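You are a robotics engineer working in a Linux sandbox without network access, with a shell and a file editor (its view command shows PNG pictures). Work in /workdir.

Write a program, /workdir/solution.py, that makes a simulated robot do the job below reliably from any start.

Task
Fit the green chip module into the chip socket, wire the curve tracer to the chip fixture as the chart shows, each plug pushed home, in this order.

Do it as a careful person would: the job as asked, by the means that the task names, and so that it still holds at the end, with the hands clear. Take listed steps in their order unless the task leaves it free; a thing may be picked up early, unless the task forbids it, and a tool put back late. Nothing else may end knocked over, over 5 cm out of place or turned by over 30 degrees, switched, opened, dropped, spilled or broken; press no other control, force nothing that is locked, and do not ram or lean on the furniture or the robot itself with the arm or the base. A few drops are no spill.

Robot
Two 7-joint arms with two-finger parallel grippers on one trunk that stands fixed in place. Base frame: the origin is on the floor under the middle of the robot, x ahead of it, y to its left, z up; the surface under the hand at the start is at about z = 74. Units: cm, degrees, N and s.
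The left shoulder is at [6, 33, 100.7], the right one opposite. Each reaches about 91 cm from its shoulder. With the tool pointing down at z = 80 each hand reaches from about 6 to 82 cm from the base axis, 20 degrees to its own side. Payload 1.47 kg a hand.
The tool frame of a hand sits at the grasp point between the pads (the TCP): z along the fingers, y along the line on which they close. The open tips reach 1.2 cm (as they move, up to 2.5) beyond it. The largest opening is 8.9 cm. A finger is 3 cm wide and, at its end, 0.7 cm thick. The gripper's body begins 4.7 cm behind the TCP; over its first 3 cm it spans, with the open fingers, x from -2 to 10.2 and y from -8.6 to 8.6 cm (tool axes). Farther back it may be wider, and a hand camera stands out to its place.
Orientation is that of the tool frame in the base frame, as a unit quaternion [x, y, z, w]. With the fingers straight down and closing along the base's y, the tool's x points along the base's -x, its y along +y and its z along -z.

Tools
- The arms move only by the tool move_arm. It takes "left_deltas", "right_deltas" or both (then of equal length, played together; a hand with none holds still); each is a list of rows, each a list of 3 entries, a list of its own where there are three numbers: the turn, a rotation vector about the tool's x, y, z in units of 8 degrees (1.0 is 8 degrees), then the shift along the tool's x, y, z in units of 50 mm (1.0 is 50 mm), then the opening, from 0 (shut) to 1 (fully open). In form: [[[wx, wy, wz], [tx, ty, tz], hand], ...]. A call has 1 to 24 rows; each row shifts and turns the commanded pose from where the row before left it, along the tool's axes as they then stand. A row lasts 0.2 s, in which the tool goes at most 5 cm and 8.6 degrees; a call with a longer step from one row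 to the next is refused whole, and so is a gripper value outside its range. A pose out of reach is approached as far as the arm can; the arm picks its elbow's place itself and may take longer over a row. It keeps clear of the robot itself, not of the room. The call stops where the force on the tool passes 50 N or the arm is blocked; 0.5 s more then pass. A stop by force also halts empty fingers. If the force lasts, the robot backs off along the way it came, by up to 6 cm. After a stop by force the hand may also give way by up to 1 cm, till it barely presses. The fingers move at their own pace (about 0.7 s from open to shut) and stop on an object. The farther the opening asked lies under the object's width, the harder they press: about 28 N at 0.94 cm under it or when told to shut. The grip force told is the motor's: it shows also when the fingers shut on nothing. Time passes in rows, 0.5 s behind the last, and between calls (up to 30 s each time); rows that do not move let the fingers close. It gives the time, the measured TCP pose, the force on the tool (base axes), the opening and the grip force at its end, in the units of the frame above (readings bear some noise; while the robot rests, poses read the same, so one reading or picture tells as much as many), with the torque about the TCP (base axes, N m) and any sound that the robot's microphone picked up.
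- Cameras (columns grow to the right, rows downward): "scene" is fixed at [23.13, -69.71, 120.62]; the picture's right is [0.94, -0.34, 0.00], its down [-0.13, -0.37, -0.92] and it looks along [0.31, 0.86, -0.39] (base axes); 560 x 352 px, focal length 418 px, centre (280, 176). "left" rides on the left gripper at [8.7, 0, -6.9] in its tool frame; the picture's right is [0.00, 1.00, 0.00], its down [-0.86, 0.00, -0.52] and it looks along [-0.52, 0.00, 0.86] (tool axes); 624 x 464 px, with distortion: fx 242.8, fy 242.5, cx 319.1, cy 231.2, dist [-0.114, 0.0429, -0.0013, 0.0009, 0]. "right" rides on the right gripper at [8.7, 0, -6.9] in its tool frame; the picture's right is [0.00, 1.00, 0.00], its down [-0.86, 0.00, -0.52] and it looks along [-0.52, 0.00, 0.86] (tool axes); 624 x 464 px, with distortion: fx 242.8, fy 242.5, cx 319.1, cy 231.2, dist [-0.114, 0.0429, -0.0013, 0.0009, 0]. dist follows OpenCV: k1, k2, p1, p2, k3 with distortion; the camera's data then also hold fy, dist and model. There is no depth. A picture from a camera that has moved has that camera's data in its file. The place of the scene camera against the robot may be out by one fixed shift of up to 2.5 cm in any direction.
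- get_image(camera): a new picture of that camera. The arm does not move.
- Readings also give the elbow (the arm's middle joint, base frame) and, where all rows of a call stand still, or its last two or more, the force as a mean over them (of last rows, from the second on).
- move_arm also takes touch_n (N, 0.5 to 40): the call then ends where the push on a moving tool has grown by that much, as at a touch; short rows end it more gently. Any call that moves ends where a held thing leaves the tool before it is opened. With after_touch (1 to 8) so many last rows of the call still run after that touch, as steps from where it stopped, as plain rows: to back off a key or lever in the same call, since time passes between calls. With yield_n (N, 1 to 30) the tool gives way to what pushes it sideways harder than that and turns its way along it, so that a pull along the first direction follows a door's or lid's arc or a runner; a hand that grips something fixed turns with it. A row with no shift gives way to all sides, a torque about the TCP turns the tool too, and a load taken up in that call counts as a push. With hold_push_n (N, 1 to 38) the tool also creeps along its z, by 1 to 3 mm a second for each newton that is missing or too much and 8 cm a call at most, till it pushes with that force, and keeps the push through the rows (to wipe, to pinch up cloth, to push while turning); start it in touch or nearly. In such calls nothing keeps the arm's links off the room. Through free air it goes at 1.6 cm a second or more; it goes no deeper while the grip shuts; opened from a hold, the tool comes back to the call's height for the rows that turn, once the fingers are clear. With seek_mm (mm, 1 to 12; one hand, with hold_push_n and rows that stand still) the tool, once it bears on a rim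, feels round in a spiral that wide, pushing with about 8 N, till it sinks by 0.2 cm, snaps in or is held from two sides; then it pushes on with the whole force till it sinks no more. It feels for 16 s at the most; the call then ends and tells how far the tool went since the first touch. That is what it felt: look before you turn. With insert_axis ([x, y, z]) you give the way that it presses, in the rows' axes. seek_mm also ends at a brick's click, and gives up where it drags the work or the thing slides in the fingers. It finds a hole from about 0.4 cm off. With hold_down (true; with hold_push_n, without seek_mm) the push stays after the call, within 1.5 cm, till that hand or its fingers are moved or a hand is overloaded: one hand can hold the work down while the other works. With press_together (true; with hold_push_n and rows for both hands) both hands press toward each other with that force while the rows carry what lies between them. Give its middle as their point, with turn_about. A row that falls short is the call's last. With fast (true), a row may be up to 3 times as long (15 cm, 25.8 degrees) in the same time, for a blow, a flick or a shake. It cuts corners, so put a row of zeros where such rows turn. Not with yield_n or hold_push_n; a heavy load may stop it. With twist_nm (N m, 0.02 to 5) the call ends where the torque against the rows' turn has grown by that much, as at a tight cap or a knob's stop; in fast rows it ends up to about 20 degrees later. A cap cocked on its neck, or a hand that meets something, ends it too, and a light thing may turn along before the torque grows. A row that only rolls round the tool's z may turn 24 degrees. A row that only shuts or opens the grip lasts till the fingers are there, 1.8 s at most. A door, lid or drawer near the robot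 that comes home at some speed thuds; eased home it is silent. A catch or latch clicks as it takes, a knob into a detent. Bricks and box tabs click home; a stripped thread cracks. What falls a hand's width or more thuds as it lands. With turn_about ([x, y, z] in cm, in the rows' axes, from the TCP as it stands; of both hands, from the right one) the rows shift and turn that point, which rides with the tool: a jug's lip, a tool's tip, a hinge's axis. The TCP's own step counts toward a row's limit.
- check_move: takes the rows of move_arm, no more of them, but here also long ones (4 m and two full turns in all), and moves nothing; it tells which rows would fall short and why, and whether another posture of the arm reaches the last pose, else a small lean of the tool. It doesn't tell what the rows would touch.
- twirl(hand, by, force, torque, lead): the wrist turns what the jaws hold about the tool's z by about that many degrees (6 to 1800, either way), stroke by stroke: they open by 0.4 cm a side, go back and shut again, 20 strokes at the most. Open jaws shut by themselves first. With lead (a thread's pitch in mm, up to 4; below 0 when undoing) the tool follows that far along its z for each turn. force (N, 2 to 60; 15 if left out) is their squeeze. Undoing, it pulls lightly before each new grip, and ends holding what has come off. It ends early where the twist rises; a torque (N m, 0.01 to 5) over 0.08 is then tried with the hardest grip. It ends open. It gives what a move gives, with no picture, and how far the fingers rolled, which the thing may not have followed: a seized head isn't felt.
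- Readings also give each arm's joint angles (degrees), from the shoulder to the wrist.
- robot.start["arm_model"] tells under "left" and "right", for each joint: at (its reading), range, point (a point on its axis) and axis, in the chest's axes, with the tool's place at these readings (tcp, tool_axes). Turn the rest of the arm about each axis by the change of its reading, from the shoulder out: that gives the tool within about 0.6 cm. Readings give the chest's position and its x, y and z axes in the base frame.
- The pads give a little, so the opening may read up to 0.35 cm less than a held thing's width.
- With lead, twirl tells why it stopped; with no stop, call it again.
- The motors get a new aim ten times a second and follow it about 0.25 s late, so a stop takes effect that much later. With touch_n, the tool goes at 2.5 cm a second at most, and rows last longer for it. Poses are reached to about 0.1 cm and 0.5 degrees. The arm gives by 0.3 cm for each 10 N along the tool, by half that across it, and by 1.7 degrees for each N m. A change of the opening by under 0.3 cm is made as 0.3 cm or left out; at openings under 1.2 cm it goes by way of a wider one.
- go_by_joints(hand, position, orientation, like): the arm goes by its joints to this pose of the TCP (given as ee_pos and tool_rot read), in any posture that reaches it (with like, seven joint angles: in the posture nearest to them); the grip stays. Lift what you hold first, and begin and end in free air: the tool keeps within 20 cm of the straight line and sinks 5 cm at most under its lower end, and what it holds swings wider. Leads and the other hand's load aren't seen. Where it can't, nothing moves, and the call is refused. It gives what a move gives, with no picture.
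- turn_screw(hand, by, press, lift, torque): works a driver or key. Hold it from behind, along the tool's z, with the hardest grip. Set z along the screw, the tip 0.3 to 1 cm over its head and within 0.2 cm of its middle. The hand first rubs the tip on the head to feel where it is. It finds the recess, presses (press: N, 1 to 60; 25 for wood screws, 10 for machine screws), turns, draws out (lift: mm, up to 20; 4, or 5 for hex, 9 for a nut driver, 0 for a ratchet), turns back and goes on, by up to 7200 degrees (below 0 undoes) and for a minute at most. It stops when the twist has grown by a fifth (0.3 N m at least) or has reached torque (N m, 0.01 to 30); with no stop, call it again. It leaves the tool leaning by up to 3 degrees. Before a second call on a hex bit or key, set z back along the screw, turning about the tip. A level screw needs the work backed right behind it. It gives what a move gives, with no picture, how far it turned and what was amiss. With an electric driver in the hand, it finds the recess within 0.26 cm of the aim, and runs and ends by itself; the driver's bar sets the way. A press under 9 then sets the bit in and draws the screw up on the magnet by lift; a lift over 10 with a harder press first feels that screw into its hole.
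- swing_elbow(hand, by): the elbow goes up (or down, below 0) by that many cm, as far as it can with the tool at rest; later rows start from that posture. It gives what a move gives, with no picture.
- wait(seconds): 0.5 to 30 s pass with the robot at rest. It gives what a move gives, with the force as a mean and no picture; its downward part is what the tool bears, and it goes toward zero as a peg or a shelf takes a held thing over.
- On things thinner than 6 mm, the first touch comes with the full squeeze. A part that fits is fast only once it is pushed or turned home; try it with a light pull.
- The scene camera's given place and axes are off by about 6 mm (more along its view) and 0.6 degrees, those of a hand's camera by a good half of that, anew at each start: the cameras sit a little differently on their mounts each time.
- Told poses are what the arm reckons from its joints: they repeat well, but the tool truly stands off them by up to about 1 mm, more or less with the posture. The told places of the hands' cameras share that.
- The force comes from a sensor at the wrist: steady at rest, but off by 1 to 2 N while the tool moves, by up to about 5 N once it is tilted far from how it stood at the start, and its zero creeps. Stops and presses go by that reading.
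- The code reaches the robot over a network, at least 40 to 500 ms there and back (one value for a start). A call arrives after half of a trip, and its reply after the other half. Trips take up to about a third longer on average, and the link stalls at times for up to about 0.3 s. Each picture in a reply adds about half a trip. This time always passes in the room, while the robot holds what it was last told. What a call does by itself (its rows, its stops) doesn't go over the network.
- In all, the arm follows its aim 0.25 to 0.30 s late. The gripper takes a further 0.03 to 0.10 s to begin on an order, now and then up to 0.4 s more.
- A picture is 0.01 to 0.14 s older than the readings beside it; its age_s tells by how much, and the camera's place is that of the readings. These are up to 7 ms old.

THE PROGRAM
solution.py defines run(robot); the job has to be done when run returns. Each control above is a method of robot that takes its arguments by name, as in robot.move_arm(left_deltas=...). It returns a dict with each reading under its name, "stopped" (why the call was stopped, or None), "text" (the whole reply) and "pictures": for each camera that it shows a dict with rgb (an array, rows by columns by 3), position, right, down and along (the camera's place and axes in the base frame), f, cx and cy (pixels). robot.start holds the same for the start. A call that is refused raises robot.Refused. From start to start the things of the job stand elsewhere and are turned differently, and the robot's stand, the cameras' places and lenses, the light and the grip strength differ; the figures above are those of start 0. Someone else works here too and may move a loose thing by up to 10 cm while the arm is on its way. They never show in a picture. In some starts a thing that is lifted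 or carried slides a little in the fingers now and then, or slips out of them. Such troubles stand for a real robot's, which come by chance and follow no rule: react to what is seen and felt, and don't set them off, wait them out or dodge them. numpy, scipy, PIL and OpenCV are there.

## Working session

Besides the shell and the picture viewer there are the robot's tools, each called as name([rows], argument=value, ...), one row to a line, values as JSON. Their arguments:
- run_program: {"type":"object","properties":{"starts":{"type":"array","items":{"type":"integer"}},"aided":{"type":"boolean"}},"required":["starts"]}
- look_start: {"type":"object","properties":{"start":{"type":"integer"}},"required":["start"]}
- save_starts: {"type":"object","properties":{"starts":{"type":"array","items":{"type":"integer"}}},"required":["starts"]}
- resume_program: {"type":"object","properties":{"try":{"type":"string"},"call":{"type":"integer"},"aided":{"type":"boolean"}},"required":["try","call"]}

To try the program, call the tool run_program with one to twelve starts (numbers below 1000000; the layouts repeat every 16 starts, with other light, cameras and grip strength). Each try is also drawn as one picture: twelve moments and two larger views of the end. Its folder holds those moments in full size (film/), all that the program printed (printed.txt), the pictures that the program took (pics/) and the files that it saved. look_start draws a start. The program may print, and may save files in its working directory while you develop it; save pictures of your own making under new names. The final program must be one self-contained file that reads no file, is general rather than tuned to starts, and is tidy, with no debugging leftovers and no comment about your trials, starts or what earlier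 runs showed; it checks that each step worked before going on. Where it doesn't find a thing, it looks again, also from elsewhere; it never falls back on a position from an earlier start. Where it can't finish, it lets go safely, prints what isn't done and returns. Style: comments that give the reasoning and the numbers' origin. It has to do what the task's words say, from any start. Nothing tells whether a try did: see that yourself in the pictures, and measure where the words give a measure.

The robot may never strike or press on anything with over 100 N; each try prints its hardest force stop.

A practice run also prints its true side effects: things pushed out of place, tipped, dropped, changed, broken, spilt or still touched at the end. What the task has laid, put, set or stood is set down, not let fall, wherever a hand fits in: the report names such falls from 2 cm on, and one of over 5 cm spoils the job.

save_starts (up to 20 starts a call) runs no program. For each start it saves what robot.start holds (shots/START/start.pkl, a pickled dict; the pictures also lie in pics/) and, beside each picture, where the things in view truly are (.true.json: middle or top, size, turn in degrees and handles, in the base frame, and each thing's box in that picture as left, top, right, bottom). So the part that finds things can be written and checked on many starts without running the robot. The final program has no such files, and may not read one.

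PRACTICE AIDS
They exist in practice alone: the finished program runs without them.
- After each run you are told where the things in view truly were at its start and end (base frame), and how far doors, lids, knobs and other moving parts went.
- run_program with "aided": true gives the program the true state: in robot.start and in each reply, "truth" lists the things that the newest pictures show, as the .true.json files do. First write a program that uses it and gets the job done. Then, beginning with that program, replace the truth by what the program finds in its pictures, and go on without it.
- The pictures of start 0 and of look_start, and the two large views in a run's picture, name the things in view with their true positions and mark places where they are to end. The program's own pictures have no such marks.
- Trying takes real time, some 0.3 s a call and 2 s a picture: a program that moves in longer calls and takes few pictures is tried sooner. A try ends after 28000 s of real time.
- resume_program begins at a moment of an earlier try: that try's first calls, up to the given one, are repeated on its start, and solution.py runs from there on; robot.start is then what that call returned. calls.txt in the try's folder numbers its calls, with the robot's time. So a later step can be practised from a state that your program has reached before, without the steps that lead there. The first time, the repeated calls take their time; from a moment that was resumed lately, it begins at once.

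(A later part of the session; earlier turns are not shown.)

```bash
cd /workdir; ./sm 035 133 | cut -c1-420; grep -n "STOP.*force\|50 N\|blocked" runs/035_start133/log.txt | cut -c1-330
```

```text
== 133
PRINT Chart: red to jack 2, yellow to jack 3, green to jack 8, blue to jack 6, black to jack 5;chip pressed 1.75 [-1.4 -1.3 22.5]
next green
   carried True [0.1 0. -0.6] 1.25;sighted True [55.62 33.54 -0.2];touch at 0.39;home True depth 1.62 [-8.5 -0.2 -0.2]
next black
   carried True [0. 0.1 0.2] 1.25;sighted True [55.6 33.52 -0.23];touch at 0.48;home True depth 1.52 [-9.3 0.9 -0.8]
next blue
   carried True [0.4 0.3 -0.2] 1.25;sighted True [55.58 33.56 -0.31];touch at 0.45;home True depth 1.58 [-10.3 0.3 1.6]
next yellow
   carried True [0.2 0.1 0.] 1.2;sighted True [55.62 33.55 -0.14];touch at 0.43;home True depth 1.58 [-8.6 -0.2 0.1]
next red
   carried True [0. 0. -0.2] 1.2;sighted True [55.62 33.56 -0.14];touch at 0.46;home True depth 1.61 [-8.8 -0.3 -0.6]
next red
   carried True [-0.6 0.6 -1.] 1.33;sighted True [52.65 2.86 -1.61];touch at 0.44;home True depth 1.58 [-14.1 -3.3 1.9]
next yellow;lay blue [-19.27 3.86 0.]
next yellow;lay blue [-19.69 -0.77 0.]
next yellow;lay blue [-19.63 -1.34 0.]
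next yellow;lay blue [-19.7 -3.19 0.]
next yellow
   carried False [1.5 2.9 -1.9] 1.25;lay yellow [-18.45 10.13 0.]
PRINT Trouble: the yellow plug would not go into the chip fixture
next green;lay green [-7.51 12.61 0.]
PRINT Trouble: no loose green plug was found
next blue
PRINT Trouble: the blue plug would not go into the chip fixture
next black
PRINT Trouble: no loose black plug was found
next yellow;lay yellow [-8.49 12.93 0.];lay yellow [-19.76 -1.07 0.]
PRINT Trouble: the yellow plug would not go into the chip fixture
next green
PRINT Trouble: the green plug would not go into the chip fixture
next blue
PRINT Trouble: the blue plug would not go into the chip fixture
next black
PRINT Trouble: the black plug would not go into the chip fixture
PRINT Not done: the chip module into its socket; the yellow plug home into the chip fixture; the green plug home into the chip fixture; the blue plug home into the chip fixture; the black plug home into the chip fixture;

966:759 [1332/4435] R set_down/lay_plug 1  [33.72, -1.53, 79.21] F [-1.3, -0.7, 2.3] w 1.25 j [-6, 14, 53, -20] STOP stops so far: 1, the hardest at 50 N | stopped in row 1 (right hand): the force on the tool passed its limit at 50 N (the readings are from after the stop); the commanded pose is now the me
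967:760 [1333/4442] R set_down/lay_plug 7 {'touch_n': 3} [33.71, -1.53, 79.19] F [0.1, -0.4, 0.5] w 1.25 j [-6, 14, 53, -20] STOP stops so far: 1, the hardest at 50 N
968:761 [1334/4452] R grip/set_down/lay_plug 1  [33.66, -1.51, 79.24] F [-3.0, -0.7, 3.2] w 1.77 j [-5, 14, 53, -20]  stops so far: 1, the hardest at 50 N
969:762 [1338/4462] R travel/lookout/search 16  [41.63, -4.88, 99.39] F [0.6, 0.2, 0.5] w 1.79 j [-8, -5, 44, -145]  stops so far: 1, the hardest at 50 N
972:765 [1342/4467] R travel/hover/pick_plug 10  [31.29, -4.79, 87.0] F [0.8, 0.1, 0.5] w 2.21 j [-11, -17, 58, -82]  stops so far: 1, the hardest at 50 N
976:767 [1344/4469] R travel/take/pick_plug 1  [31.37, -5.24, 86.98] F [0.6, 0.2, 0.3] w 1.79 j [-11, -18, 58, -82]  stops so far: 1, the hardest at 50 N
977:768 [1347/4472] R take/pick_plug 2 {'touch_n': 6.0} [31.41, -5.38, 79.22] F [0.7, 0.5, 0.5] w 1.79 j [-19, 5, 65, -60]  stops so far: 1, the hardest at 50 N
978:769 [1348/4473] R take/pick_plug 1  [31.41, -5.32, 78.38] F [0.9, 0.3, 0.3] w 1.85 j [-17, 8, 62, -55]  stops so far: 1, the hardest at 50 N
979:770 [1350/4478] R take/pick_plug 4 {'touch_n': 4} [31.37, -5.34, 77.6] F [0.8, 0.2, 0.3] w 1.79 j [-14, 10, 59, -52] STOP stops so far: 1, the hardest at 50 N
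981:771 [1353/4483] R travel/lookout/search 13  [41.38, -4.74, 99.53] F [0.4, 0.3, 0.1] w 1.79 j [-8, -6, 45, -145]  stops so far: 1, the hardest at 50 N
984:774 [1357/4487] R travel/hover/pick_plug 10  [31.2, -5.05, 86.97] F [0.9, 0.0, 0.1] w 2.24 j [-11, -18, 59, -81]  stops so far: 1, the hardest at 50 N
988:776 [1358/4489] R travel/take/pick_plug 1  [31.63, -5.93, 87.05] F [0.7, 0.3, 0.3] w 2.24 j [-11, -18, 57, -82]  stops so far: 1, the hardest at 50 N
989:777 [1362/4492] R take/pick_plug 2 {'touch_n': 6.0} [31.73, -6.19, 79.18] F [0.8, 0.0, 0.4] w 2.21 j [-23, 4, 68, -61]  stops so far: 1, the hardest at 50 N
990:778 [1363/4493] R take/pick_plug 1  [31.67, -6.09, 78.45] F [1.1, 0.3, 0.2] w 2.21 j [-20, 7, 65, -57]  stops so far: 1, the hardest at 50 N
991:779 [1365/4497] R take/pick_plug 5 {'touch_n': 4} [31.68, -6.06, 76.89] F [0.7, 0.4, 1.4] w 2.21 j [-15, 12, 58, -50]  stops so far: 1, the hardest at 50 N
993:780 [1366/4504] R grip/take/pick_plug 1  [31.68, -6.05, 76.91] F [1.3, 0.2, 0.3] w 1.25 j [-15, 12, 58, -50]  stops so far: 1, the hardest at 50 N
995:781 [1371/4545] R set_down/lay_plug/connect 5 {'touch_n': 6.0} [32.86, 1.12, 80.3] F [0.9, -1.2, -0.1] w 1.25 j [-5, 17, 56, -21]  stops so far: 1, the hardest at 50 N
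996:782 [1372/4552] R set_down/lay_plug 1  [32.41, 1.76, 79.07] F [-10.9, 2.2, 17.1] w 1.25 j [0, 19, 52, -16]  stops so far: 1, the hardest at 50 N
997:783 [1373/4562] R set_down/lay_plug 6 {'touch_n': 3} [32.4, 1.76, 79.04] F [-0.8, -1.1, 0.6] w 1.25 j [0, 19, 52, -15] STOP stops so far: 1, the hardest at 50 N
998:784 [1374/4568] R grip/set_down/lay_plug 1  [32.18, 1.91, 79.11] F [-4.5, 1.6, 2.0] w 2.13 j [1, 18, 52, -15]  stops so far: 1, the hardest at 50 N
999:785 [1378/4579] R travel/lookout/search 15  [41.91, -5.18, 99.3] F [0.9, 0.3, 0.3] w 2.21 j [-10, -5, 46, -146]  stops so far: 1, the hardest at 50 N
1002:788 [1383/4584] R travel/hover/pick_plug 16  [30.99, 2.85, 86.93] F [0.8, 0.0, 0.4] w 2.21 j [-10, 4, 65, -15]  stops so far: 1, the hardest at 50 N
1006:790 [1384/4587] R travel/take/pick_plug 1  [31.24, 4.13, 87.02] F [0.3, 0.4, 0.2] w 2.21 j [-10, 9, 66, -10]  stops so far: 1, the hardest at 50 N
1007:791 [1388/4590] R take/pick_plug 2 {'touch_n': 6.0} [31.24, 4.03, 79.19] F [0.9, 0.4, 0.2] w 2.21 j [2, 22, 53, 3]  stops so far: 1, the hardest at 50 N
1008:792 [1389/4592] R take/pick_plug 1  [31.28, 4.08, 78.49] F [0.8, -0.1, 0.0] w 2.21 j [4, 23, 51, 4]  stops so far: 1, the hardest at 50 N
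1009:793 [1390/4597] R take/pick_plug 5 {'touch_n': 4} [31.26, 4.14, 78.41] F [0.3, 0.1, 1.7] w 2.24 j [4, 23, 51, 4] STOP stops so far: 1, the hardest at 50 N
1011:794 [1395/4602] R travel/lookout/search 18  [41.56, -4.94, 99.43] F [1.0, 0.3, 0.7] w 2.21 j [-14, -7, 50, -146]  stops so far: 1, the hardest at 50 N
1014:797 [1399/4607] R travel/hover/pick_plug 16  [31.03, 2.88, 86.96] F [0.4, 0.4, 0.1] w 2.21 j [-18, 7, 74, -12]  stops so far: 1, the hardest at 50 N
1018:799 [1401/4609] R travel/take/pick_plug 1  [31.04, 3.28, 86.96] F [0.8, -0.1, 0.1] w 2.21 j [-17, 8, 73, -10]  stops so far: 1, the hardest at 50 N
1019:800 [1405/4613] R take/pick_plug 2 {'touch_n': 6.0} [30.99, 3.32, 79.22] F [1.0, 0.1, 0.3] w 2.21 j [-1, 22, 56, 4]  stops so far: 1, the hardest at 50 N
1020:801 [1406/4615] R take/pick_plug 1  [30.99, 3.35, 78.56] F [-0.9, 1.3, 2.9] w 2.21 j [0, 23, 54, 5]  stops so far: 1, the hardest at 50 N
1021:802 [1407/4618] R take/pick_plug 5 {'touch_n': 4} [31.01, 3.3, 78.55] F [-0.4, 0.1, 1.4] w 2.21 j [1, 23, 54, 5] STOP stops so far: 1, the hardest at 50 N
1024:803 [1411/4623] R travel/lookout/survey 18  [41.7, -5.03, 99.26] F [0.8, 0.3, 0.5] w 2.21 j [-15, -6, 51, -147]  stops so far: 1, the hardest at 50 N
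1029:807 [1417/4630] R travel/hover/pick_plug 19  [29.78, -10.98, 87.07] F [1.0, 0.2, -0.1] w 2.21 j [-21, -42, 63, -44]  stops so far: 1, the hardest at 50 N
1033:809 [1419/4633] R travel/take/pick_plug 1  [29.97, -10.45, 86.97] F [1.1, 0.4, 0.5] w 1.79 j [-22, -42, 64, -44]  stops so far: 1, the hardest at 50 N
1034:810 [1423/4636] R take/pick_plug 2 {'touch_n': 6.0} [29.93, -10.38, 79.29] F [0.7, 0.4, 0.2] w 1.79 j [-34, -31, 83, -45]  stops so far: 1, the hardest at 50 N
1035:811 [1424/4637] R take/pick_plug 1  [29.94, -10.44, 78.46] F [0.8, 0.3, 0.4] w 1.79 j [-36, -29, 87, -46]  stops so far: 1, the hardest at 50 N
1036:812 [1426/4641] R take/pick_plug 5 {'touch_n': 4} [30.0, -10.47, 77.28] F [0.2, -0.5, 2.7] w 1.79 j [-41, -28, 92, -46] STOP stops so far: 1, the hardest at 50 N
1038:813 [1431/4647] R travel/lookout/search 22  [41.6, -4.9, 99.51] F [0.6, 0.4, 0.3] w 1.79 j [-14, -6, 50, -146]  stops so far: 1, the hardest at 50 N
1041:816 [1436/4653] R travel/hover/pick_plug 19  [29.72, -11.0, 86.91] F [0.7, 0.0, 0.1] w 2.21 j [-21, -42, 63, -44]  stops so far: 1, the hardest at 50 N
1045:818 [1438/4655] R travel/take/pick_plug 1  [29.97, -10.46, 87.02] F [1.0, 0.2, 0.3] w 1.79 j [-21, -41, 64, -43]  stops so far: 1, the hardest at 50 N
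1046:819 [1442/4658] R take/pick_plug 2 {'touch_n': 6.0} [29.92, -10.46, 79.16] F [1.0, -0.2, 0.4] w 1.79 j [-34, -30, 83, -44]  stops so far: 1, the hardest at 50 N
1047:820 [1443/4659] R take/pick_plug 1  [29.9, -10.39, 78.51] F [0.9, 0.2, 0.6] w 1.85 j [-36, -29, 86, -45]  stops so far: 1, the hardest at 50 N
1048:821 [1444/4662] R take/pick_plug 5 {'touch_n': 4} [30.04, -10.46, 77.26] F [0.7, 0.0, 2.1] w 1.79 j [-41, -27, 92, -45] STOP stops so far: 1, the hardest at 50 N
1050:822 [1445/4664] R take/pick_plug 1  [30.01, -10.48, 77.36] F [0.7, 0.1, 0.6] w 1.79 j [-40, -27, 91, -45]  stops so far: 1, the hardest at 50 N
1051:823 [1446/4668] R grip/take/pick_plug 1  [30.14, -10.43, 77.63] F [0.5, 0.3, 3.8] w 0.0 j [-40, -27, 90, -45] STOP stops so far: 2, the hardest at 50 N | stopped in row 1 (right hand): the force on the tool passed its limit at 50 N (the readings are from after the stop); the commanded pose is now the me
1052:824 [1448/4670] R grip/take/pick_plug 1  [30.03, -10.47, 77.5] F [0.8, 0.1, 0.3] w 1.79 j [-40, -27, 91, -45]  stops so far: 2, the hardest at 50 N
1054:825 [1453/4674] R travel/lookout/survey 22  [41.55, -4.79, 99.45] F [0.8, 0.4, 0.8] w 1.79 j [-14, -6, 51, -146]  stops so far: 2, the hardest at 50 N
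1061:828 [1457/4680] L travel/inspect 3  [51.65, 38.62, 89.02] F [0.1, 0.0, 0.2] w 2.21 j [106, -98, -66, -136]  stops so far: 2, the hardest at 50 N
1064:830 [1458/4682] L travel/inspect 3  [51.57, 28.59, 88.93] F [0.3, -0.1, 0.2] w 2.21 j [118, -96, -67, -123]  stops so far: 2, the hardest at 50 N
1067:832 [1460/4685] L make_way/travel/inspect 4  [51.59, 36.23, 94.99] F [0.3, -0.4, 0.2] w 2.21 j [112, -93, -59, -132]  stops so far: 2, the hardest at 50 N
1068:833 [1463/4687] R travel/inspect 4  [48.76, 6.15, 89.11] F [0.8, -0.2, 0.4] w 1.79 j [5, 33, 46, -120]  stops so far: 2, the hardest at 50 N
1071:835 [1465/4690] L make_way/travel/inspect 4  [51.57, 46.25, 95.04] F [0.0, -0.2, 0.1] w 2.21 j [104, -95, -58, -146]  stops so far: 2, the hardest at 50 N
1072:836 [1466/4691] R travel/inspect 3  [49.01, 16.28, 88.96] F [0.4, 0.3, 0.1] w 1.79 j [24, 48, 41, -114]  stops so far: 2, the hardest at 50 N
1075:838 [1469/4694] R travel/socket_view 4  [56.43, 2.74, 94.81] F [0.8, 0.3, 0.4] w 1.79 j [6, 37, 43, -129]  stops so far: 2, the hardest at 50 N
1078:840 [1470/4696] L travel/stand_clear 3  [44.55, 41.63, 99.55] F [0.2, -0.1, 0.4] w 2.21 j [101, -93, -51, -134]  stops so far: 2, the hardest at 50 N
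1079:841 [1473/4698] R travel/stand_clear 4  [41.56, -4.81, 99.73] F [0.4, 0.1, 0.4] w 1.79 j [-16, -6, 53, -146]  stops so far: 2, the hardest at 50 N
```

View /workdir/runs/035_start133/film.png

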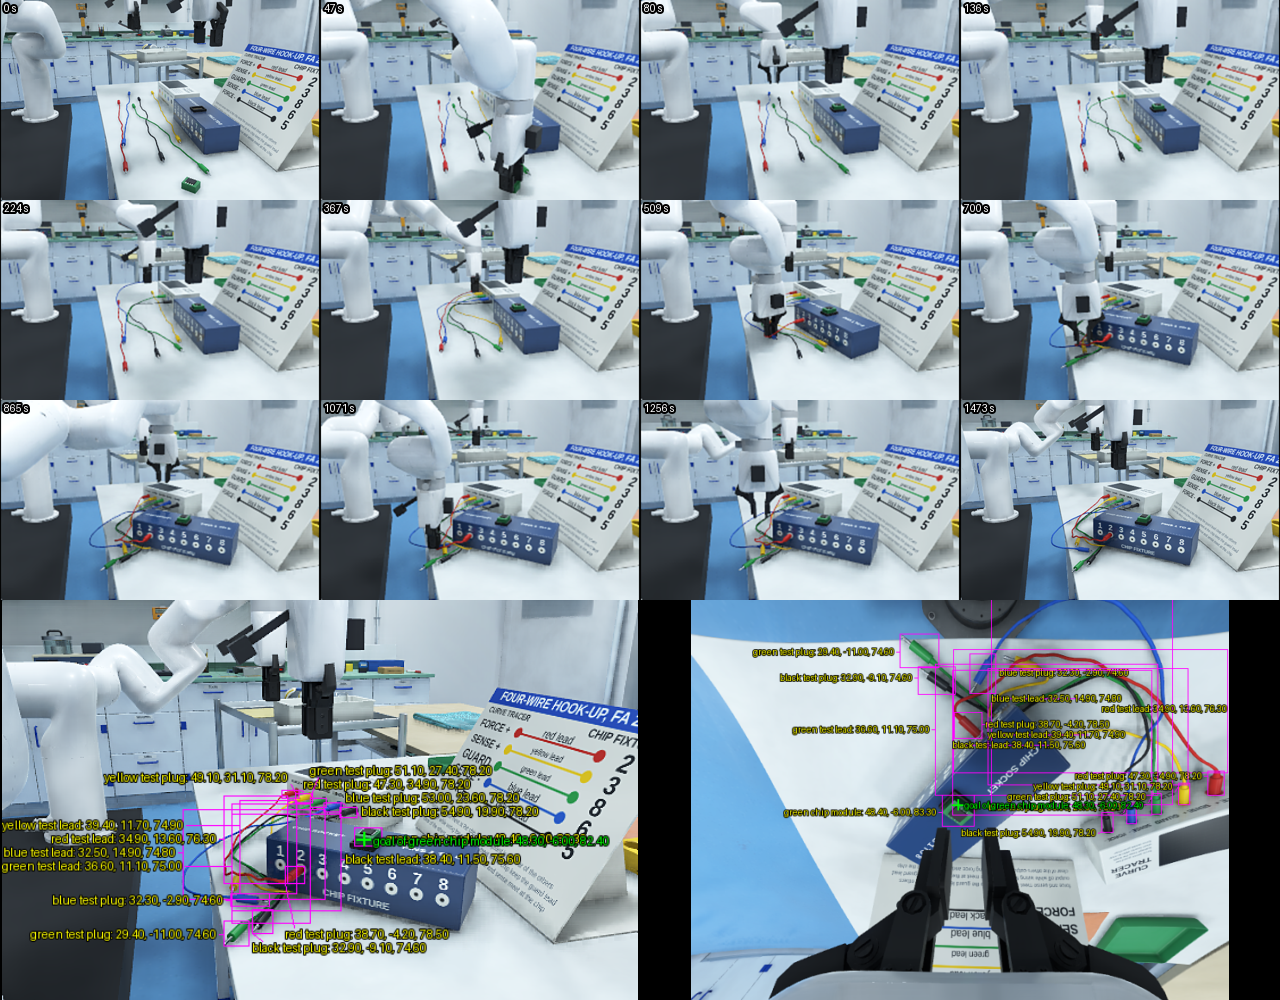

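```bash
cd /workdir && n=$(grep -n "# next yellow" runs/035_start133/log.txt | sed -n 2p | cut -d: -f1); echo $n; W=300 ./lg 035 133 $((n-12)) $((n+100)) | sed 's/the commanded pose is now.*//'
```

```text
363
279 [455/2042] R twist/work_in/push_home 4  [50.67, 10.8, 79.95] F [-7.9, 3.5, -2.9] w 1.33 j [33, 37, 11, -137]  
280 [456/2053] R twist/work_in/push_home 4  [50.75, 11.43, 79.89] F [-12.9, -1.5, 0.2] w 1.27 j [44, 48, 4, -127]  
281 [458/2071] R twist/work_in/push_home 4  [50.78, 10.79, 79.87] F [-8.5, 2.7, -2.7] w 1.27 j [34, 37, 10, -138]  
282 [459/2082] R twist/work_in/push_home 4  [50.87, 11.42, 79.9] F [-14.2, -3.2, 1.4] w 1.27 j [45, 49, 3, -127]  heard: snap
  # home True depth 1.58 [-14.1  -3.3   1.9] [0.   0.12 0.29]
283 [460/2085] R ease/push_home 1  [50.87, 11.39, 79.89] F [-5.8, 1.1, -2.2] w 1.27 j [45, 48, 3, -127]  
284 [462/2094] R grip/let_go/insert 1  [50.87, 11.4, 79.9] F [-0.2, 0.3, -0.4] w 2.24 j [45, 48, 3, -127]  
285 [463/2096] R travel/inspect/insert 4  [48.92, 6.05, 89.05] F [-0.7, 0.5, -0.5] w 2.24 j [37, 25, 7, -133]  
286 PIC 44 right inspect/insert/connect
  # inspect chip fixture {1: (3.2)} creep 0.0 [52.66  2.87 -1.6 ]
287 [465/2101] R travel/lookout/survey 4  [41.55, -4.83, 99.63] F [-0.2, 0.3, 0.1] w 2.24 j [32, -4, 6, -142]  
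288 PIC 45 right lookout/survey
  # next yellow {'yellow': ['blue'], 'green': ['yellow', 'blue', 'black'], 'blue': ['yellow', 'green'], 'black': ['yellow', 'green', 'blue']}
289 check every row is in reach
290 [468/2107] R travel/hover/pick_plug 5  [46.06, 11.01, 86.77] F [0.0, 0.1, -0.3] w 2.24 j [42, 30, 8, -125]  
291 PIC 46 right hover/pick_plug
  # blue wide [46.05 11.11 -5.  ] near [([46.04, 10.7 , -8.5 ])]
  # grasp {'cost': (1.017465090751648), 'position': ([45.45, 10.79, 76.83]), 'angles': ((-8.5), 0, 0), 'opening': 2.2, 'widths': (1.0, 1.35), 'square': np.True_, 'along': 0.6, 'twist': 0.0}
292 [470/2110] R travel/take/pick_plug 1  [45.46, 10.73, 87.08] F [0.0, -0.2, -0.1] w 2.24 j [42, 28, 7, -121]  
293 [474/2118] R take/pick_plug 2 {'touch_n': 6.0} [45.49, 10.82, 79.29] F [-0.1, 0.3, -0.2] w 2.24 j [42, 35, 7, -120]  
294 [474/2122] R take/pick_plug 1  [45.39, 10.8, 78.42] F [0.3, -0.1, 0.1] w 2.24 j [42, 36, 7, -120]  
295 [476/2129] R take/pick_plug 4 {'touch_n': 4} [45.48, 10.83, 76.78] F [-0.1, -0.2, 0.0] w 2.24 j [42, 38, 7, -119]  
  # take [45.45 10.79 76.83] ((-8.5), 0, 0) short 0.07
296 [477/2138] R grip/take/pick_plug 1  [45.5, 10.86, 76.8] F [0.9, 0.6, 0.0] w 1.25 j [42, 38, 7, -119]  
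  # lay blue [-19.27   3.86   0.  ] beyond 16.049999999999997
297 [483/2193] R set_down/lay_plug 13 {'touch_n': 6.0} [38.25, 8.96, 80.36] F [1.3, 0.7, -0.5] w 1.2 j [53, 24, -1, -68] STOP 
298 [484/2205] R set_down/lay_plug 1  [38.28, 8.93, 78.01] F [2.3, 1.4, 0.3] w 1.2 j [53, 26, 0, -68]  
299 [486/2225] R set_down/lay_plug 4 {'touch_n': 3} [38.37, 9.02, 76.84] F [3.3, 1.6, 0.9] w 1.2 j [53, 28, 0, -68]  
300 [487/2233] R grip/set_down/lay_plug 1  [38.27, 8.95, 76.71] F [0.1, 0.7, 0.1] w 2.21 j [53, 28, 0, -67]  
301 [490/2264] R travel/lookout/survey 12  [41.51, -4.77, 99.42] F [-0.1, 0.3, -0.3] w 2.21 j [40, -4, -1, -142]  
302 PIC 47 right lookout/survey
  # next yellow {'yellow': ['blue'], 'green': ['yellow', 'blue', 'black'], 'blue': ['yellow', 'green'], 'black': ['yellow', 'green', 'blue']}
303 check every row is in reach
304 [493/2270] R travel/hover/pick_plug 6  [38.14, 8.4, 86.98] F [0.1, 0.2, -0.1] w 2.21 j [51, 17, 1, -87]  
305 PIC 48 right hover/pick_plug
  # blue wide [ 38.14   8.42 319.  ] near [([ 38.22,   8.25, 318.  ])]
  # grasp {'cost': (1.065807318687439), 'position': ([37.77,  8.65, 76.83]), 'angles': ((318.0), 0, 0), 'opening': 2.2, 'widths': (1.0, 1.35), 'square': np.True_, 'along': 0.6, 'twist': 0.0}
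306 [494/2274] R travel/take/pick_plug 1  [37.79, 8.69, 87.06] F [-0.3, 0.0, 0.1] w 2.21 j [52, 16, 1, -85]  
307 [498/2281] R take/pick_plug 2 {'touch_n': 6.0} [37.77, 8.67, 79.26] F [-0.3, 0.0, 0.1] w 2.21 j [51, 24, 2, -84]  
308 [499/2283] R take/pick_plug 1  [37.74, 8.59, 78.41] F [0.0, 0.0, 0.2] w 2.21 j [51, 25, 2, -84]  
309 [501/2291] R take/pick_plug 4 {'touch_n': 4} [37.77, 8.65, 76.86] F [-0.4, 0.2, 0.8] w 2.21 j [51, 27, 2, -84]  
  # take [37.77  8.65 76.83] ((318.0), 0, 0) short 0.03
310 [502/2297] R grip/take/pick_plug 1  [37.76, 8.65, 76.86] F [-0.1, 0.5, 0.6] w 1.25 j [51, 27, 2, -84]  
  # lay blue [-19.69  -0.77   0.  ] beyond 16.049999999999997
311 [506/2343] R set_down/lay_plug 8 {'touch_n': 6.0} [35.35, 5.73, 80.46] F [1.5, 0.9, -0.4] w 1.25 j [54, 17, -1, -58] STOP 
312 [507/2351] R set_down/lay_plug 1  [35.31, 5.81, 78.05] F [2.7, 1.4, 0.8] w 1.25 j [54, 20, -1, -58]  
313 [509/2368] R set_down/lay_plug 4 {'touch_n': 3} [35.62, 5.9, 76.91] F [2.1, 0.9, 0.9] w 1.25 j [54, 22, -1, -58] STOP 
314 [510/2380] R grip/set_down/lay_plug 1  [35.61, 5.92, 76.89] F [2.4, 0.6, 1.1] w 2.24 j [54, 22, -1, -58]  
315 [514/2399] R travel/lookout/survey 13  [41.39, -4.94, 99.45] F [0.0, 0.2, -0.2] w 2.21 j [43, -4, -4, -141]  
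316 PIC 49 right lookout/survey
  # next yellow {'yellow': ['blue'], 'green': ['yellow', 'blue', 'black'], 'blue': ['yellow', 'green'], 'black': ['yellow', 'green', 'blue']}
317 check every row is in reach
318 [517/2405] R travel/hover/pick_plug 9  [35.6, 5.53, 87.11] F [-0.2, 0.3, 0.2] w 2.21 j [50, 10, 3, -71]  
319 PIC 50 right hover/pick_plug
  # blue wide [ 35.66   5.38 303.5 ] near [([ 35.71,   5.21, 303.5 ])]
  # grasp {'cost': (0.0), 'position': ([35.38,  5.71, 76.65]), 'angles': ((303.5), 0, 0), 'opening': 2.2, 'widths': (1.0, 1.35), 'square': True, 'along': 0.6, 'twist': 0.0}
320 [519/2409] R travel/take/pick_plug 1  [35.43, 5.65, 86.96] F [0.2, -0.2, 0.0] w 2.21 j [50, 10, 3, -70]  
321 [522/2421] R take/pick_plug 2 {'touch_n': 6.0} [35.38, 5.7, 79.07] F [0.0, 0.2, 0.4] w 2.21 j [53, 19, 0, -71]  
322 [524/2429] R take/pick_plug 1  [35.42, 5.72, 78.26] F [-0.1, 0.1, 0.1] w 2.21 j [53, 20, 0, -71]  
323 [526/2451] R take/pick_plug 5 {'touch_n': 4} [35.41, 5.77, 76.92] F [0.1, 0.0, 1.8] w 2.21 j [53, 22, 0, -71] STOP 
  # take [35.38  5.71 76.65] ((303.5), 0, 0) short 0.28
324 [527/2456] R take/pick_plug 1  [35.38, 5.67, 76.94] F [0.6, 0.6, 0.9] w 2.21 j [53, 22, 0, -71]  
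325 [528/2468] R grip/take/pick_plug 1  [35.4, 5.68, 76.98] F [0.6, -0.1, 0.7] w 1.33 j [53, 22, 0, -71]  
  # lay blue [-19.63  -1.34   0.  ] beyond 16.049999999999997
326 [531/2500] R set_down/lay_plug 6 {'touch_n': 6.0} [35.03, 4.83, 80.61] F [2.3, 0.8, -0.8] w 1.33 j [53, 15, -1, -60] STOP 
327 [532/2511] R set_down/lay_plug 1  [35.03, 4.88, 78.24] F [3.8, 0.9, 0.4] w 1.33 j [53, 18, 0, -60]  
328 [534/2532] R set_down/lay_plug 4 {'touch_n': 3} [35.33, 4.98, 77.23] F [2.6, 0.6, 1.0] w 1.33 j [53, 20, 0, -60] STOP 
329 [535/2542] R grip/set_down/lay_plug 1  [35.2, 4.9, 77.14] F [0.2, 0.2, -0.2] w 2.21 j [53, 20, 0, -60]  
330 [538/2557] R travel/lookout/survey 13  [41.56, -4.82, 99.58] F [-0.1, 0.1, 0.3] w 2.21 j [42, -4, -4, -142]  
331 PIC 51 right lookout/survey
  # next yellow {'yellow': ['blue'], 'green': ['yellow', 'blue', 'black'], 'blue': ['yellow', 'green'], 'black': ['yellow', 'green', 'blue']}
332 check every row is in reach
333 [542/2566] R travel/hover/pick_plug 9  [35.63, 4.57, 86.98] F [0.1, 0.0, 0.0] w 2.21 j [49, 9, 3, -70]  
334 PIC 52 right hover/pick_plug
  # blue wide [ 35.65   4.54 302.5 ] near [([ 35.6 ,   4.44, 303.5 ])]
  # grasp {'cost': (1.5271995067596436), 'position': ([35.27,  4.94, 76.83]), 'angles': ((303.5), 0, 0), 'opening': 2.2, 'widths': (1.0, 1.35), 'square': np.False_, 'along': 0.6, 'twist': 0.0}
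335 [543/2570] R travel/take/pick_plug 1  [35.33, 4.99, 87.0] F [0.4, 0.1, 0.1] w 2.21 j [49, 9, 3, -70]  
336 [547/2578] R take/pick_plug 2 {'touch_n': 6.0} [35.27, 4.91, 79.16] F [-0.2, -0.2, -0.1] w 2.21 j [52, 18, 1, -71]  
337 [548/2584] R take/pick_plug 1  [35.25, 4.91, 78.46] F [-0.1, 0.3, 0.2] w 2.21 j [52, 19, 1, -71]  
338 [550/2594] R take/pick_plug 5 {'touch_n': 4} [35.3, 4.99, 76.83] F [0.2, 0.2, 0.1] w 2.21 j [52, 21, 1, -70]  
  # take [35.27  4.94 76.83] ((303.5), 0, 0) short 0.06
339 [556/2641] R grip/take/pick_plug 1  [35.28, 5.03, 76.79] F [-0.4, 0.4, 0.0] w 1.33 j [52, 21, 1, -70]  
  # lay blue [-19.7   -3.19   0.  ] beyond 16.049999999999997
340 [559/2685] R set_down/lay_plug 6 {'touch_n': 6.0} [34.59, 3.72, 80.46] F [1.8, 1.6, 0.5] w 1.33 j [52, 14, 0, -58] STOP 
341 [560/2697] R set_down/lay_plug 1  [34.53, 3.68, 77.93] F [2.6, 2.9, 0.5] w 1.33 j [52, 17, 0, -58]  
342 [562/2710] R set_down/lay_plug 4 {'touch_n': 3} [34.7, 3.75, 76.84] F [3.5, 2.9, 1.2] w 1.33 j [52, 19, 0, -58]  
343 [564/2727] R grip/set_down/lay_plug 1  [34.76, 3.79, 76.87] F [0.1, 0.1, 0.0] w 2.24 j [52, 19, 0, -58]  
344 [567/2765] R travel/lookout/survey 13  [41.26, -4.93, 99.2] F [0.2, 0.4, 0.2] w 2.24 j [42, -4, -4, -141]  
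345 PIC 53 right lookout/survey
  # next yellow {'yellow': [], 'green': [], 'blue': [], 'black': []}
346 PIC 54 right lookout/search/seek_plug/connect
347 check every row is in reach
348 [572/2778] R travel/hover/pick_plug 17  [32.05, -16.97, 86.92] F [0.0, 0.3, 0.1] w 2.24 j [28, -24, 3, -36]  
349 PIC 55 right hover/pick_plug/connect
  # yellow wide [ 32.04 -17.03 246.  ] near [([ 31.83, -17.03, 245.  ])]
  # grasp {'cost': (0.0), 'position': ([ 32.09, -16.48,  76.65]), 'angles': ((245.0), 0, 0), 'opening': 2.2, 'widths': (1.0, 1.35), 'square': True, 'along': 0.6, 'twist': 0.0}
350 [574/2782] R travel/take/pick_plug 1  [32.1, -16.47, 87.04] F [0.1, 0.4, 0.2] w 2.24 j [29, -24, 4, -35]  
351 [578/2787] R take/pick_plug 2 {'touch_n': 6.0} [32.07, -16.55, 79.02] F [0.0, 0.5, -0.1] w 2.24 j [28, -9, 4, -34]  
352 [579/2788] R take/pick_plug 1  [32.11, -16.52, 78.25] F [-0.1, 0.3, 0.1] w 2.24 j [28, -8, 5, -34]  
353 [580/2790] R take/pick_plug 5 {'touch_n': 4} [32.12, -16.48, 76.66] F [0.0, 0.4, 0.2] w 2.24 j [28, -4, 5, -33]  
  # take [ 32.09 -16.48  76.65] ((245.0), 0, 0) short 0.03
354 [582/2794] R grip/take/pick_plug 1  [32.1, -16.49, 76.66] F [0.1, -0.1, 0.2] w 1.25 j [28, -4, 5, -33]  
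355 [586/2826] R connect 20 {'touch_n': 6.0} [32.17, -16.29, 84.8] F [1.4, 3.0, -2.4] w 1.25 j [28, -20, 4, -34] STOP 
  # carried False [ 1.5  2.9 -1.9] 1.25
  # lay yellow [-18.45  10.13   0.  ] beyond -3.75
356 [595/2904] R set_down/lay_plug/connect 9 {'touch_n': 6.0} [33.23, -1.17, 80.12] F [-0.9, -0.6, -0.5] w 1.25 j [36, 8, 14, -26] STOP 
357 [596/2915] R set_down/lay_plug 1  [33.39, -1.09, 78.87] F [-5.3, -6.0, 18.3] w 1.25 j [37, 9, 13, -22]  
358 [597/2928] R set_down/lay_plug 6 {'touch_n': 3} [33.3, -1.15, 78.85] F [-3.4, -2.5, 3.9] w 1.25 j [37, 9, 13, -22] STOP 
359 [599/2944] R grip/set_down/lay_plug 1  [33.15, -1.24, 78.84] F [-2.8, -1.0, 0.9] w 2.16 j [37, 8, 13, -22]  
360 [603/2966] R travel/lookout/search 17  [41.73, -4.66, 99.55] F [0.2, 0.0, 0.6] w 2.21 j [33, -4, 5, -142]  
361 PIC 56 right lookout/search/seek_plug/connect
362 check every row is in reach
363 [608/2976] R travel/hover/pick_plug 14  [32.05, -2.52, 86.91] F [0.3, 0.3, -0.1] w 2.21 j [34, -5, 16, -39]  
```

```bash
cd /workdir && ./pv 035 133 45 46 47 48 49 51; grep -n "PIC" runs/035_start133/log.txt | sed -n 10,46p | cut -c1-90
```

```text
25:22 PIC 10 right socket_view/fit_chip
27:24 PIC 11 right lookout/search/fetch_chip/fit_chip
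30:27 PIC 12 right hover/fetch_chip/fit_chip
57:50 PIC 13 right socket_view/fit_chip
60:52 PIC 14 right lookout/free_leads
61:53 PIC 15 left lookout/survey
63:54 PIC 16 left lookout/search/seek_plug/connect
66:57 PIC 17 left hover/pick_plug/connect
79:65 PIC 18 left sight/connect
107:89 PIC 19 left inspect/insert/connect
110:91 PIC 20 left lookout/survey
112:92 PIC 21 left lookout/search/seek_plug/connect
115:95 PIC 22 left hover/pick_plug/connect
128:103 PIC 23 left sight/connect
156:127 PIC 24 left inspect/insert/connect
159:129 PIC 25 left lookout/survey
161:130 PIC 26 left lookout/search/seek_plug/connect
164:133 PIC 27 left hover/pick_plug/connect
177:141 PIC 28 left sight/connect
205:165 PIC 29 left inspect/insert/connect
208:167 PIC 30 left lookout/survey
210:168 PIC 31 left lookout/search/seek_plug/connect
213:171 PIC 32 left hover/pick_plug/connect
226:179 PIC 33 left sight/connect
253:202 PIC 34 left inspect/insert/connect
256:204 PIC 35 left lookout/survey
258:205 PIC 36 left lookout/search/seek_plug/connect
261:208 PIC 37 left hover/pick_plug/connect
273:215 PIC 38 left sight/connect
306:244 PIC 39 left inspect/insert/connect
309:246 PIC 40 right lookout/survey
311:247 PIC 41 right lookout/search/seek_plug/connect
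314:250 PIC 42 right hover/pick_plug/connect
326:257 PIC 43 right sight/connect
359:286 PIC 44 right inspect/insert/connect
362:288 PIC 45 right lookout/survey
366:291 PIC 46 right hover/pick_plug
```

View /workdir/v/p.png

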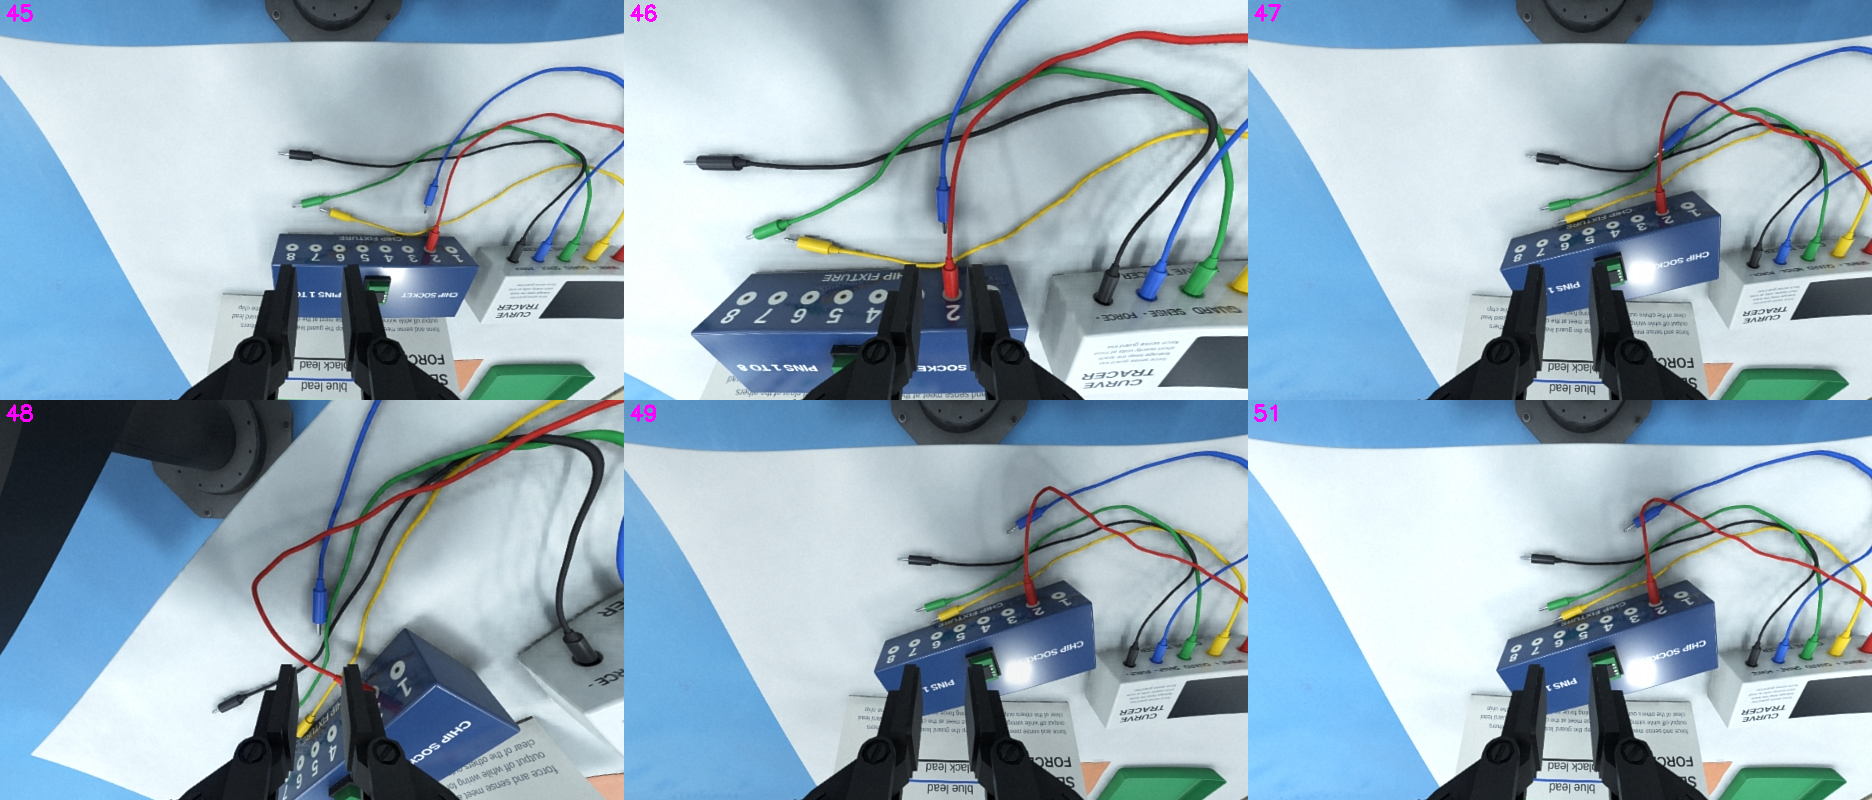

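```bash
cd /workdir && ./pv 035 133 14 40 42 43 44 45;  W=260 ./lg 035 133 309 332 | sed 's/the commanded pose is now.*//'
```

```text
246 PIC 40 right lookout/survey
  # next red {'red': [], 'yellow': [], 'green': ['yellow', 'black'], 'blue': ['yellow', 'green'], 'black': ['yellow', 'green']}
247 PIC 41 right lookout/search/seek_plug/connect
248 check every row is in reach
249 [400/1662] R travel/hover/pick_plug 14  [31.69, -1.27, 87.05] F [0.2, 0.0, -0.3] w 2.21 j [47, -3, 4, -32]  
250 PIC 42 right hover/pick_plug/connect
  # red wide [ 31.72  -1.35 262.5 ] near [([ 31.55,  -1.47, 262.5 ])]
  # grasp {'cost': (0.0), 'position': ([31.63, -0.88, 76.65]), 'angles': ((262.5), 0, 0), 'opening': 2.2, 'widths': (1.0, 1.35), 'square': True, 'along': 0.6, 'twist': 0.0}
251 [401/1667] R travel/take/pick_plug 1  [31.61, -0.85, 86.96] F [0.2, 0.6, -0.1] w 2.21 j [47, -3, 4, -31]  
252 [405/1671] R take/pick_plug 2 {'touch_n': 6.0} [31.56, -0.89, 79.07] F [0.1, 0.3, -0.3] w 2.21 j [47, 8, 4, -30]  
253 [406/1673] R take/pick_plug 1  [31.69, -0.93, 78.28] F [0.3, 0.5, 0.2] w 2.21 j [47, 9, 4, -30]  
254 [408/1678] R take/pick_plug 5 {'touch_n': 4} [31.59, -0.79, 76.61] F [0.1, 0.4, -0.5] w 2.21 j [47, 12, 4, -29]  
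  # take [31.63 -0.88 76.65] ((262.5), 0, 0) short 0.11
255 [409/1686] R grip/take/pick_plug 1  [31.59, -0.77, 76.62] F [0.3, 0.3, -0.3] w 1.33 j [47, 12, 4, -29]  
256 [420/1776] R connect 17 {'touch_n': 6.0} [45.29, 4.78, 86.45] F [-0.3, 0.8, -0.7] w 1.33 j [38, 21, 6, -133]  
  # carried True [-0.6  0.6 -1. ] 1.33
  # before sighting [52.68  2.83 -1.56]
257 PIC 43 right sight/connect
  # sighted True [52.65  2.86 -1.61]
258 [422/1795] R enter/insert/connect 4  [46.81, 11.29, 85.18] F [0.3, 0.1, -0.4] w 1.33 j [42, 32, 7, -128]  
259 [424/1822] R enter/insert/connect 2 {'touch_n': 6.0} [46.91, 11.21, 80.21] F [0.2, 0.0, -0.1] w 1.33 j [43, 36, 5, -129]  
260 [426/1827] R enter/insert 1  [47.96, 11.24, 80.27] F [0.2, 0.1, -0.3] w 1.33 j [42, 38, 5, -130]  
261 [426/1832] R enter/insert 1  [48.62, 11.2, 80.27] F [-0.1, 0.1, -0.5] w 1.33 j [42, 38, 5, -130]  
  # aim error [ 0.    0.01 -0.04]
```

View /workdir/v/p.png

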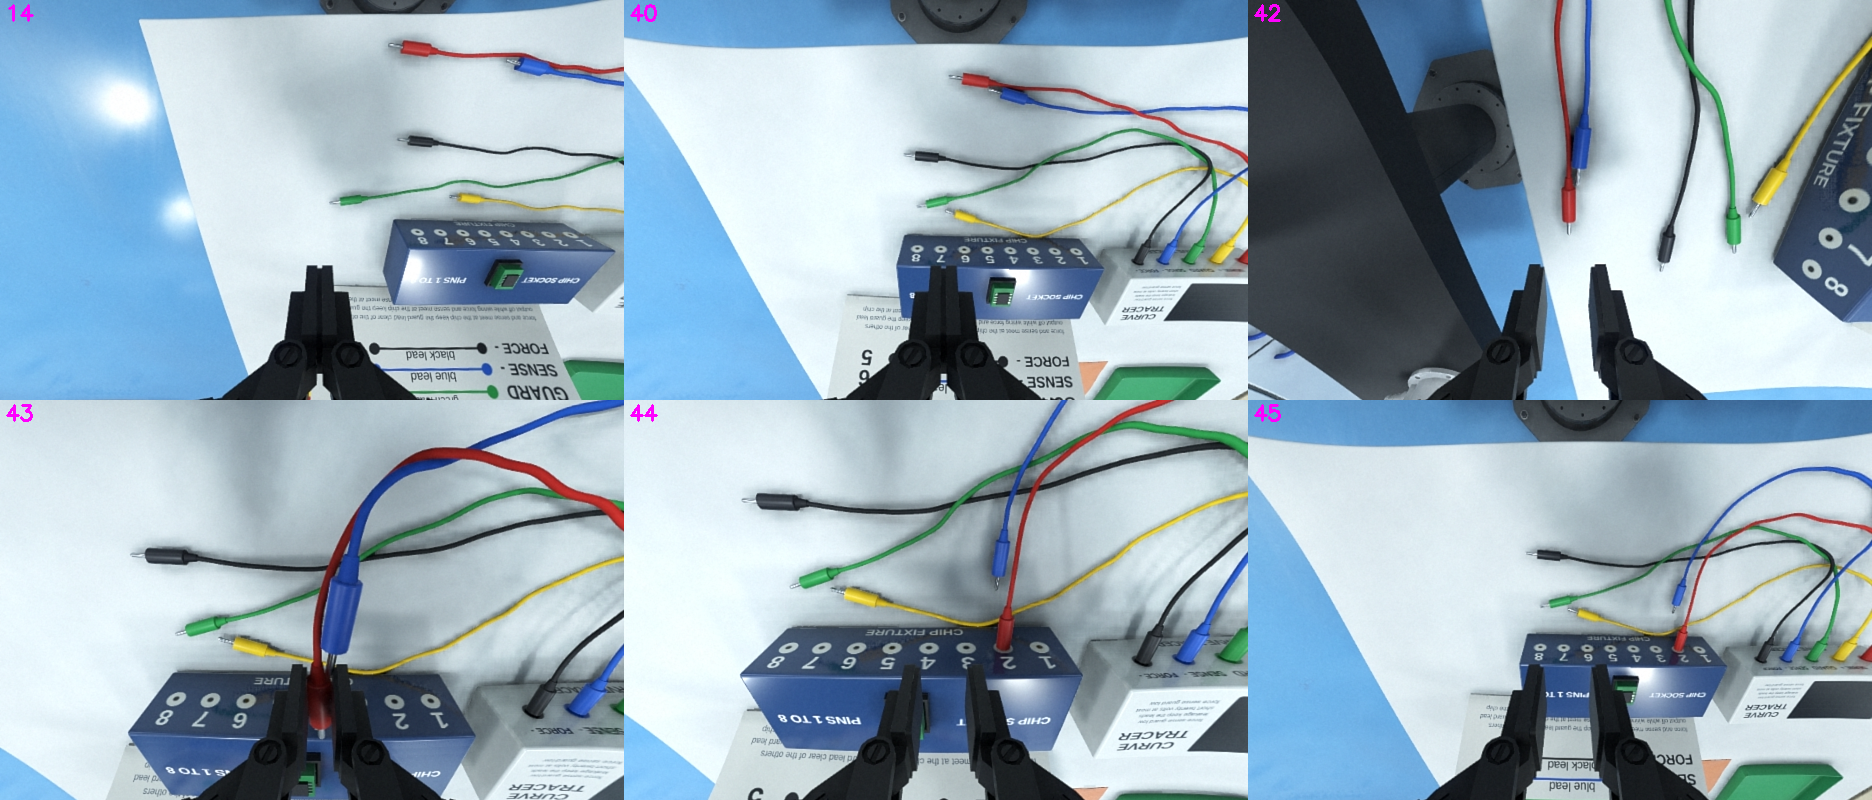

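```bash
cd /workdir && ./pv 035 133 52 53 55 56 57 58;  W=200 ./lg 035 133 464 500 | sed 's/the commanded pose is now.*//'; cat runs/035_start133/calls.txt | sed -n 336,346p | cut -c1-200
```

```text
364 PIC 57 right hover/pick_plug/connect
  # yellow wide [ 32.11  -2.59 267.  ] near [([ 31.99,  -2.71, 266.  ])]
  # grasp {'cost': (3.352745227813721), 'position': ([31.97, -3.01, 76.83]), 'angles': ((266.0), 0, 0), 'opening': 2.2, 'widths': (1.0, 1.35), 'square': False, 'along': -0.3, 'twist': 0.0}
365 [609/2979] R travel/take/pick_plug 1  [32.02, -3.06, 87.04] F [0.6, 0.4, 0.5] w 2.21 j [34, -6, 15, -39]  
366 [613/3002] R take/pick_plug 2 {'touch_n': 6.0} [31.97, -3.02, 79.28] F [0.5, -0.3, 0.6] w 2.21 j [33, 5, 16, -35]  
367 [614/3009] R take/pick_plug 1  [31.94, -2.96, 78.42] F [1.0, -0.5, 1.5] w 2.21 j [34, 7, 15, -34]  
368 [615/3024] R take/pick_plug 4 {'touch_n': 4} [32.04, -3.04, 77.7] F [1.4, -1.3, 2.7] w 2.21 j [34, 8, 15, -33] STOP 
  # take [31.97 -3.01 76.83] ((266.0), 0, 0) short 0.87
369 [620/3046] R travel/lookout/search 17  [41.47, -4.92, 99.34] F [0.2, 0.3, 0.1] w 2.21 j [32, -4, 6, -142]  
370 PIC 58 right lookout/search/seek_plug/connect
371 check every row is in reach
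372 [624/3053] R travel/hover/pick_plug 14  [32.09, -2.59, 86.94] F [0.4, 0.1, 0.0] w 2.21 j [32, -5, 17, -40]  
373 PIC 59 right hover/pick_plug/connect
  # yellow wide [ 32.09  -2.64 267.5 ] near [([ 31.93,  -2.82, 266.5 ])]
  # grasp {'cost': (2.6937797355651854), 'position': ([31.91, -3.12, 76.83]), 'angles': ((446.5), 0, 0), 'opening': 2.2, 'widths': (1.0, 1.35), 'square': False, 'along': -0.3, 'twist': 0.0}
374 [630/3061] R travel/take/pick_plug 24  [31.95, -3.08, 87.04] F [0.6, 0.4, 0.1] w 2.21 j [22, -7, 27, 125]  
375 [631/3063] R travel/take/pick_plug 2  [31.97, -3.11, 87.01] F [0.1, 0.0, 0.4] w 2.21 j [21, -7, 28, 139]  
376 [635/3074] R take/pick_plug 2 {'touch_n': 6.0} [31.78, -3.12, 79.28] F [0.3, 0.2, 0.5] w 2.21 j [21, 6, 28, 146]  
377 [636/3079] R take/pick_plug 1  [31.93, -3.15, 78.37] F [0.2, 0.1, 0.7] w 2.21 j [21, 7, 27, 147]  
378 [638/3092] R take/pick_plug 4 {'touch_n': 4} [32.03, -3.14, 77.85] F [0.8, -0.3, 1.9] w 2.21 j [21, 8, 27, 148] STOP 
  # take [31.91 -3.12 76.83] ((446.5), 0, 0) short 1.03
379 [643/3107] R travel/lookout/search 24  [36.84, -3.98, 93.49] F [0.4, 0.4, -0.2] w 2.21 j [27, -7, 16, -9]  
380 [648/3111] R travel/lookout/search 19  [41.38, -4.74, 99.33] F [0.3, 0.3, 0.3] w 2.21 j [30, -4, 8, -142]  
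381 PIC 60 right lookout/search/seek_plug/connect
382 check every row is in reach
383 [652/3119] R travel/hover/pick_plug 14  [32.07, -2.78, 87.0] F [0.3, 0.0, 0.3] w 2.21 j [30, -5, 19, -42]  
384 PIC 61 right hover/pick_plug/connect
  # yellow wide [ 32.11  -2.75 269.  ] near [([ 32.01,  -2.88, 267.  ])]
  # grasp {'cost': (2.8153462409973145), 'position': ([32.04, -2.28, 76.83]), 'angles': ((267.0), 0, 0), 'opening': 2.2, 'widths': (1.0, 1.35), 'square': np.False_, 'along': 0.6, 'twist': 0.0}
385 [653/3122] R travel/take/pick_plug 1  [32.03, -2.28, 87.02] F [0.4, 0.0, 0.1] w 2.21 j [31, -5, 19, -38]  
386 [657/3131] R take/pick_plug 2 {'touch_n': 6.0} [32.02, -2.28, 79.22] F [0.7, 0.1, 0.4] w 2.21 j [30, 6, 19, -34]  
387 [658/3136] R take/pick_plug 1  [32.03, -2.28, 78.49] F [0.4, 0.0, 0.8] w 2.21 j [31, 8, 19, -33]  
388 [659/3145] R take/pick_plug 5 {'touch_n': 4} [32.04, -2.29, 78.46] F [-0.7, -0.5, 1.4] w 2.21 j [31, 8, 19, -33] STOP 
  # take [32.04 -2.28 76.83] ((267.0), 0, 0) short 1.63
389 [663/3155] R travel/lookout/search 16  [41.59, -4.8, 99.39] F [0.5, 0.1, 0.1] w 2.21 j [29, -4, 10, -142]  
390 PIC 62 right lookout/search/seek_plug/connect
391 check every row is in reach
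336 547.2 s move_arm
337 548.2 s move_arm
338 549.9 s move_arm
339 555.7 s move_arm
340 559.1 s move_arm
341 560.0 s move_arm
342 561.5 s move_arm
343 563.5 s move_arm
344 566.9 s move_arm
345 567.1 s get_image
346 567.8 s get_image
```

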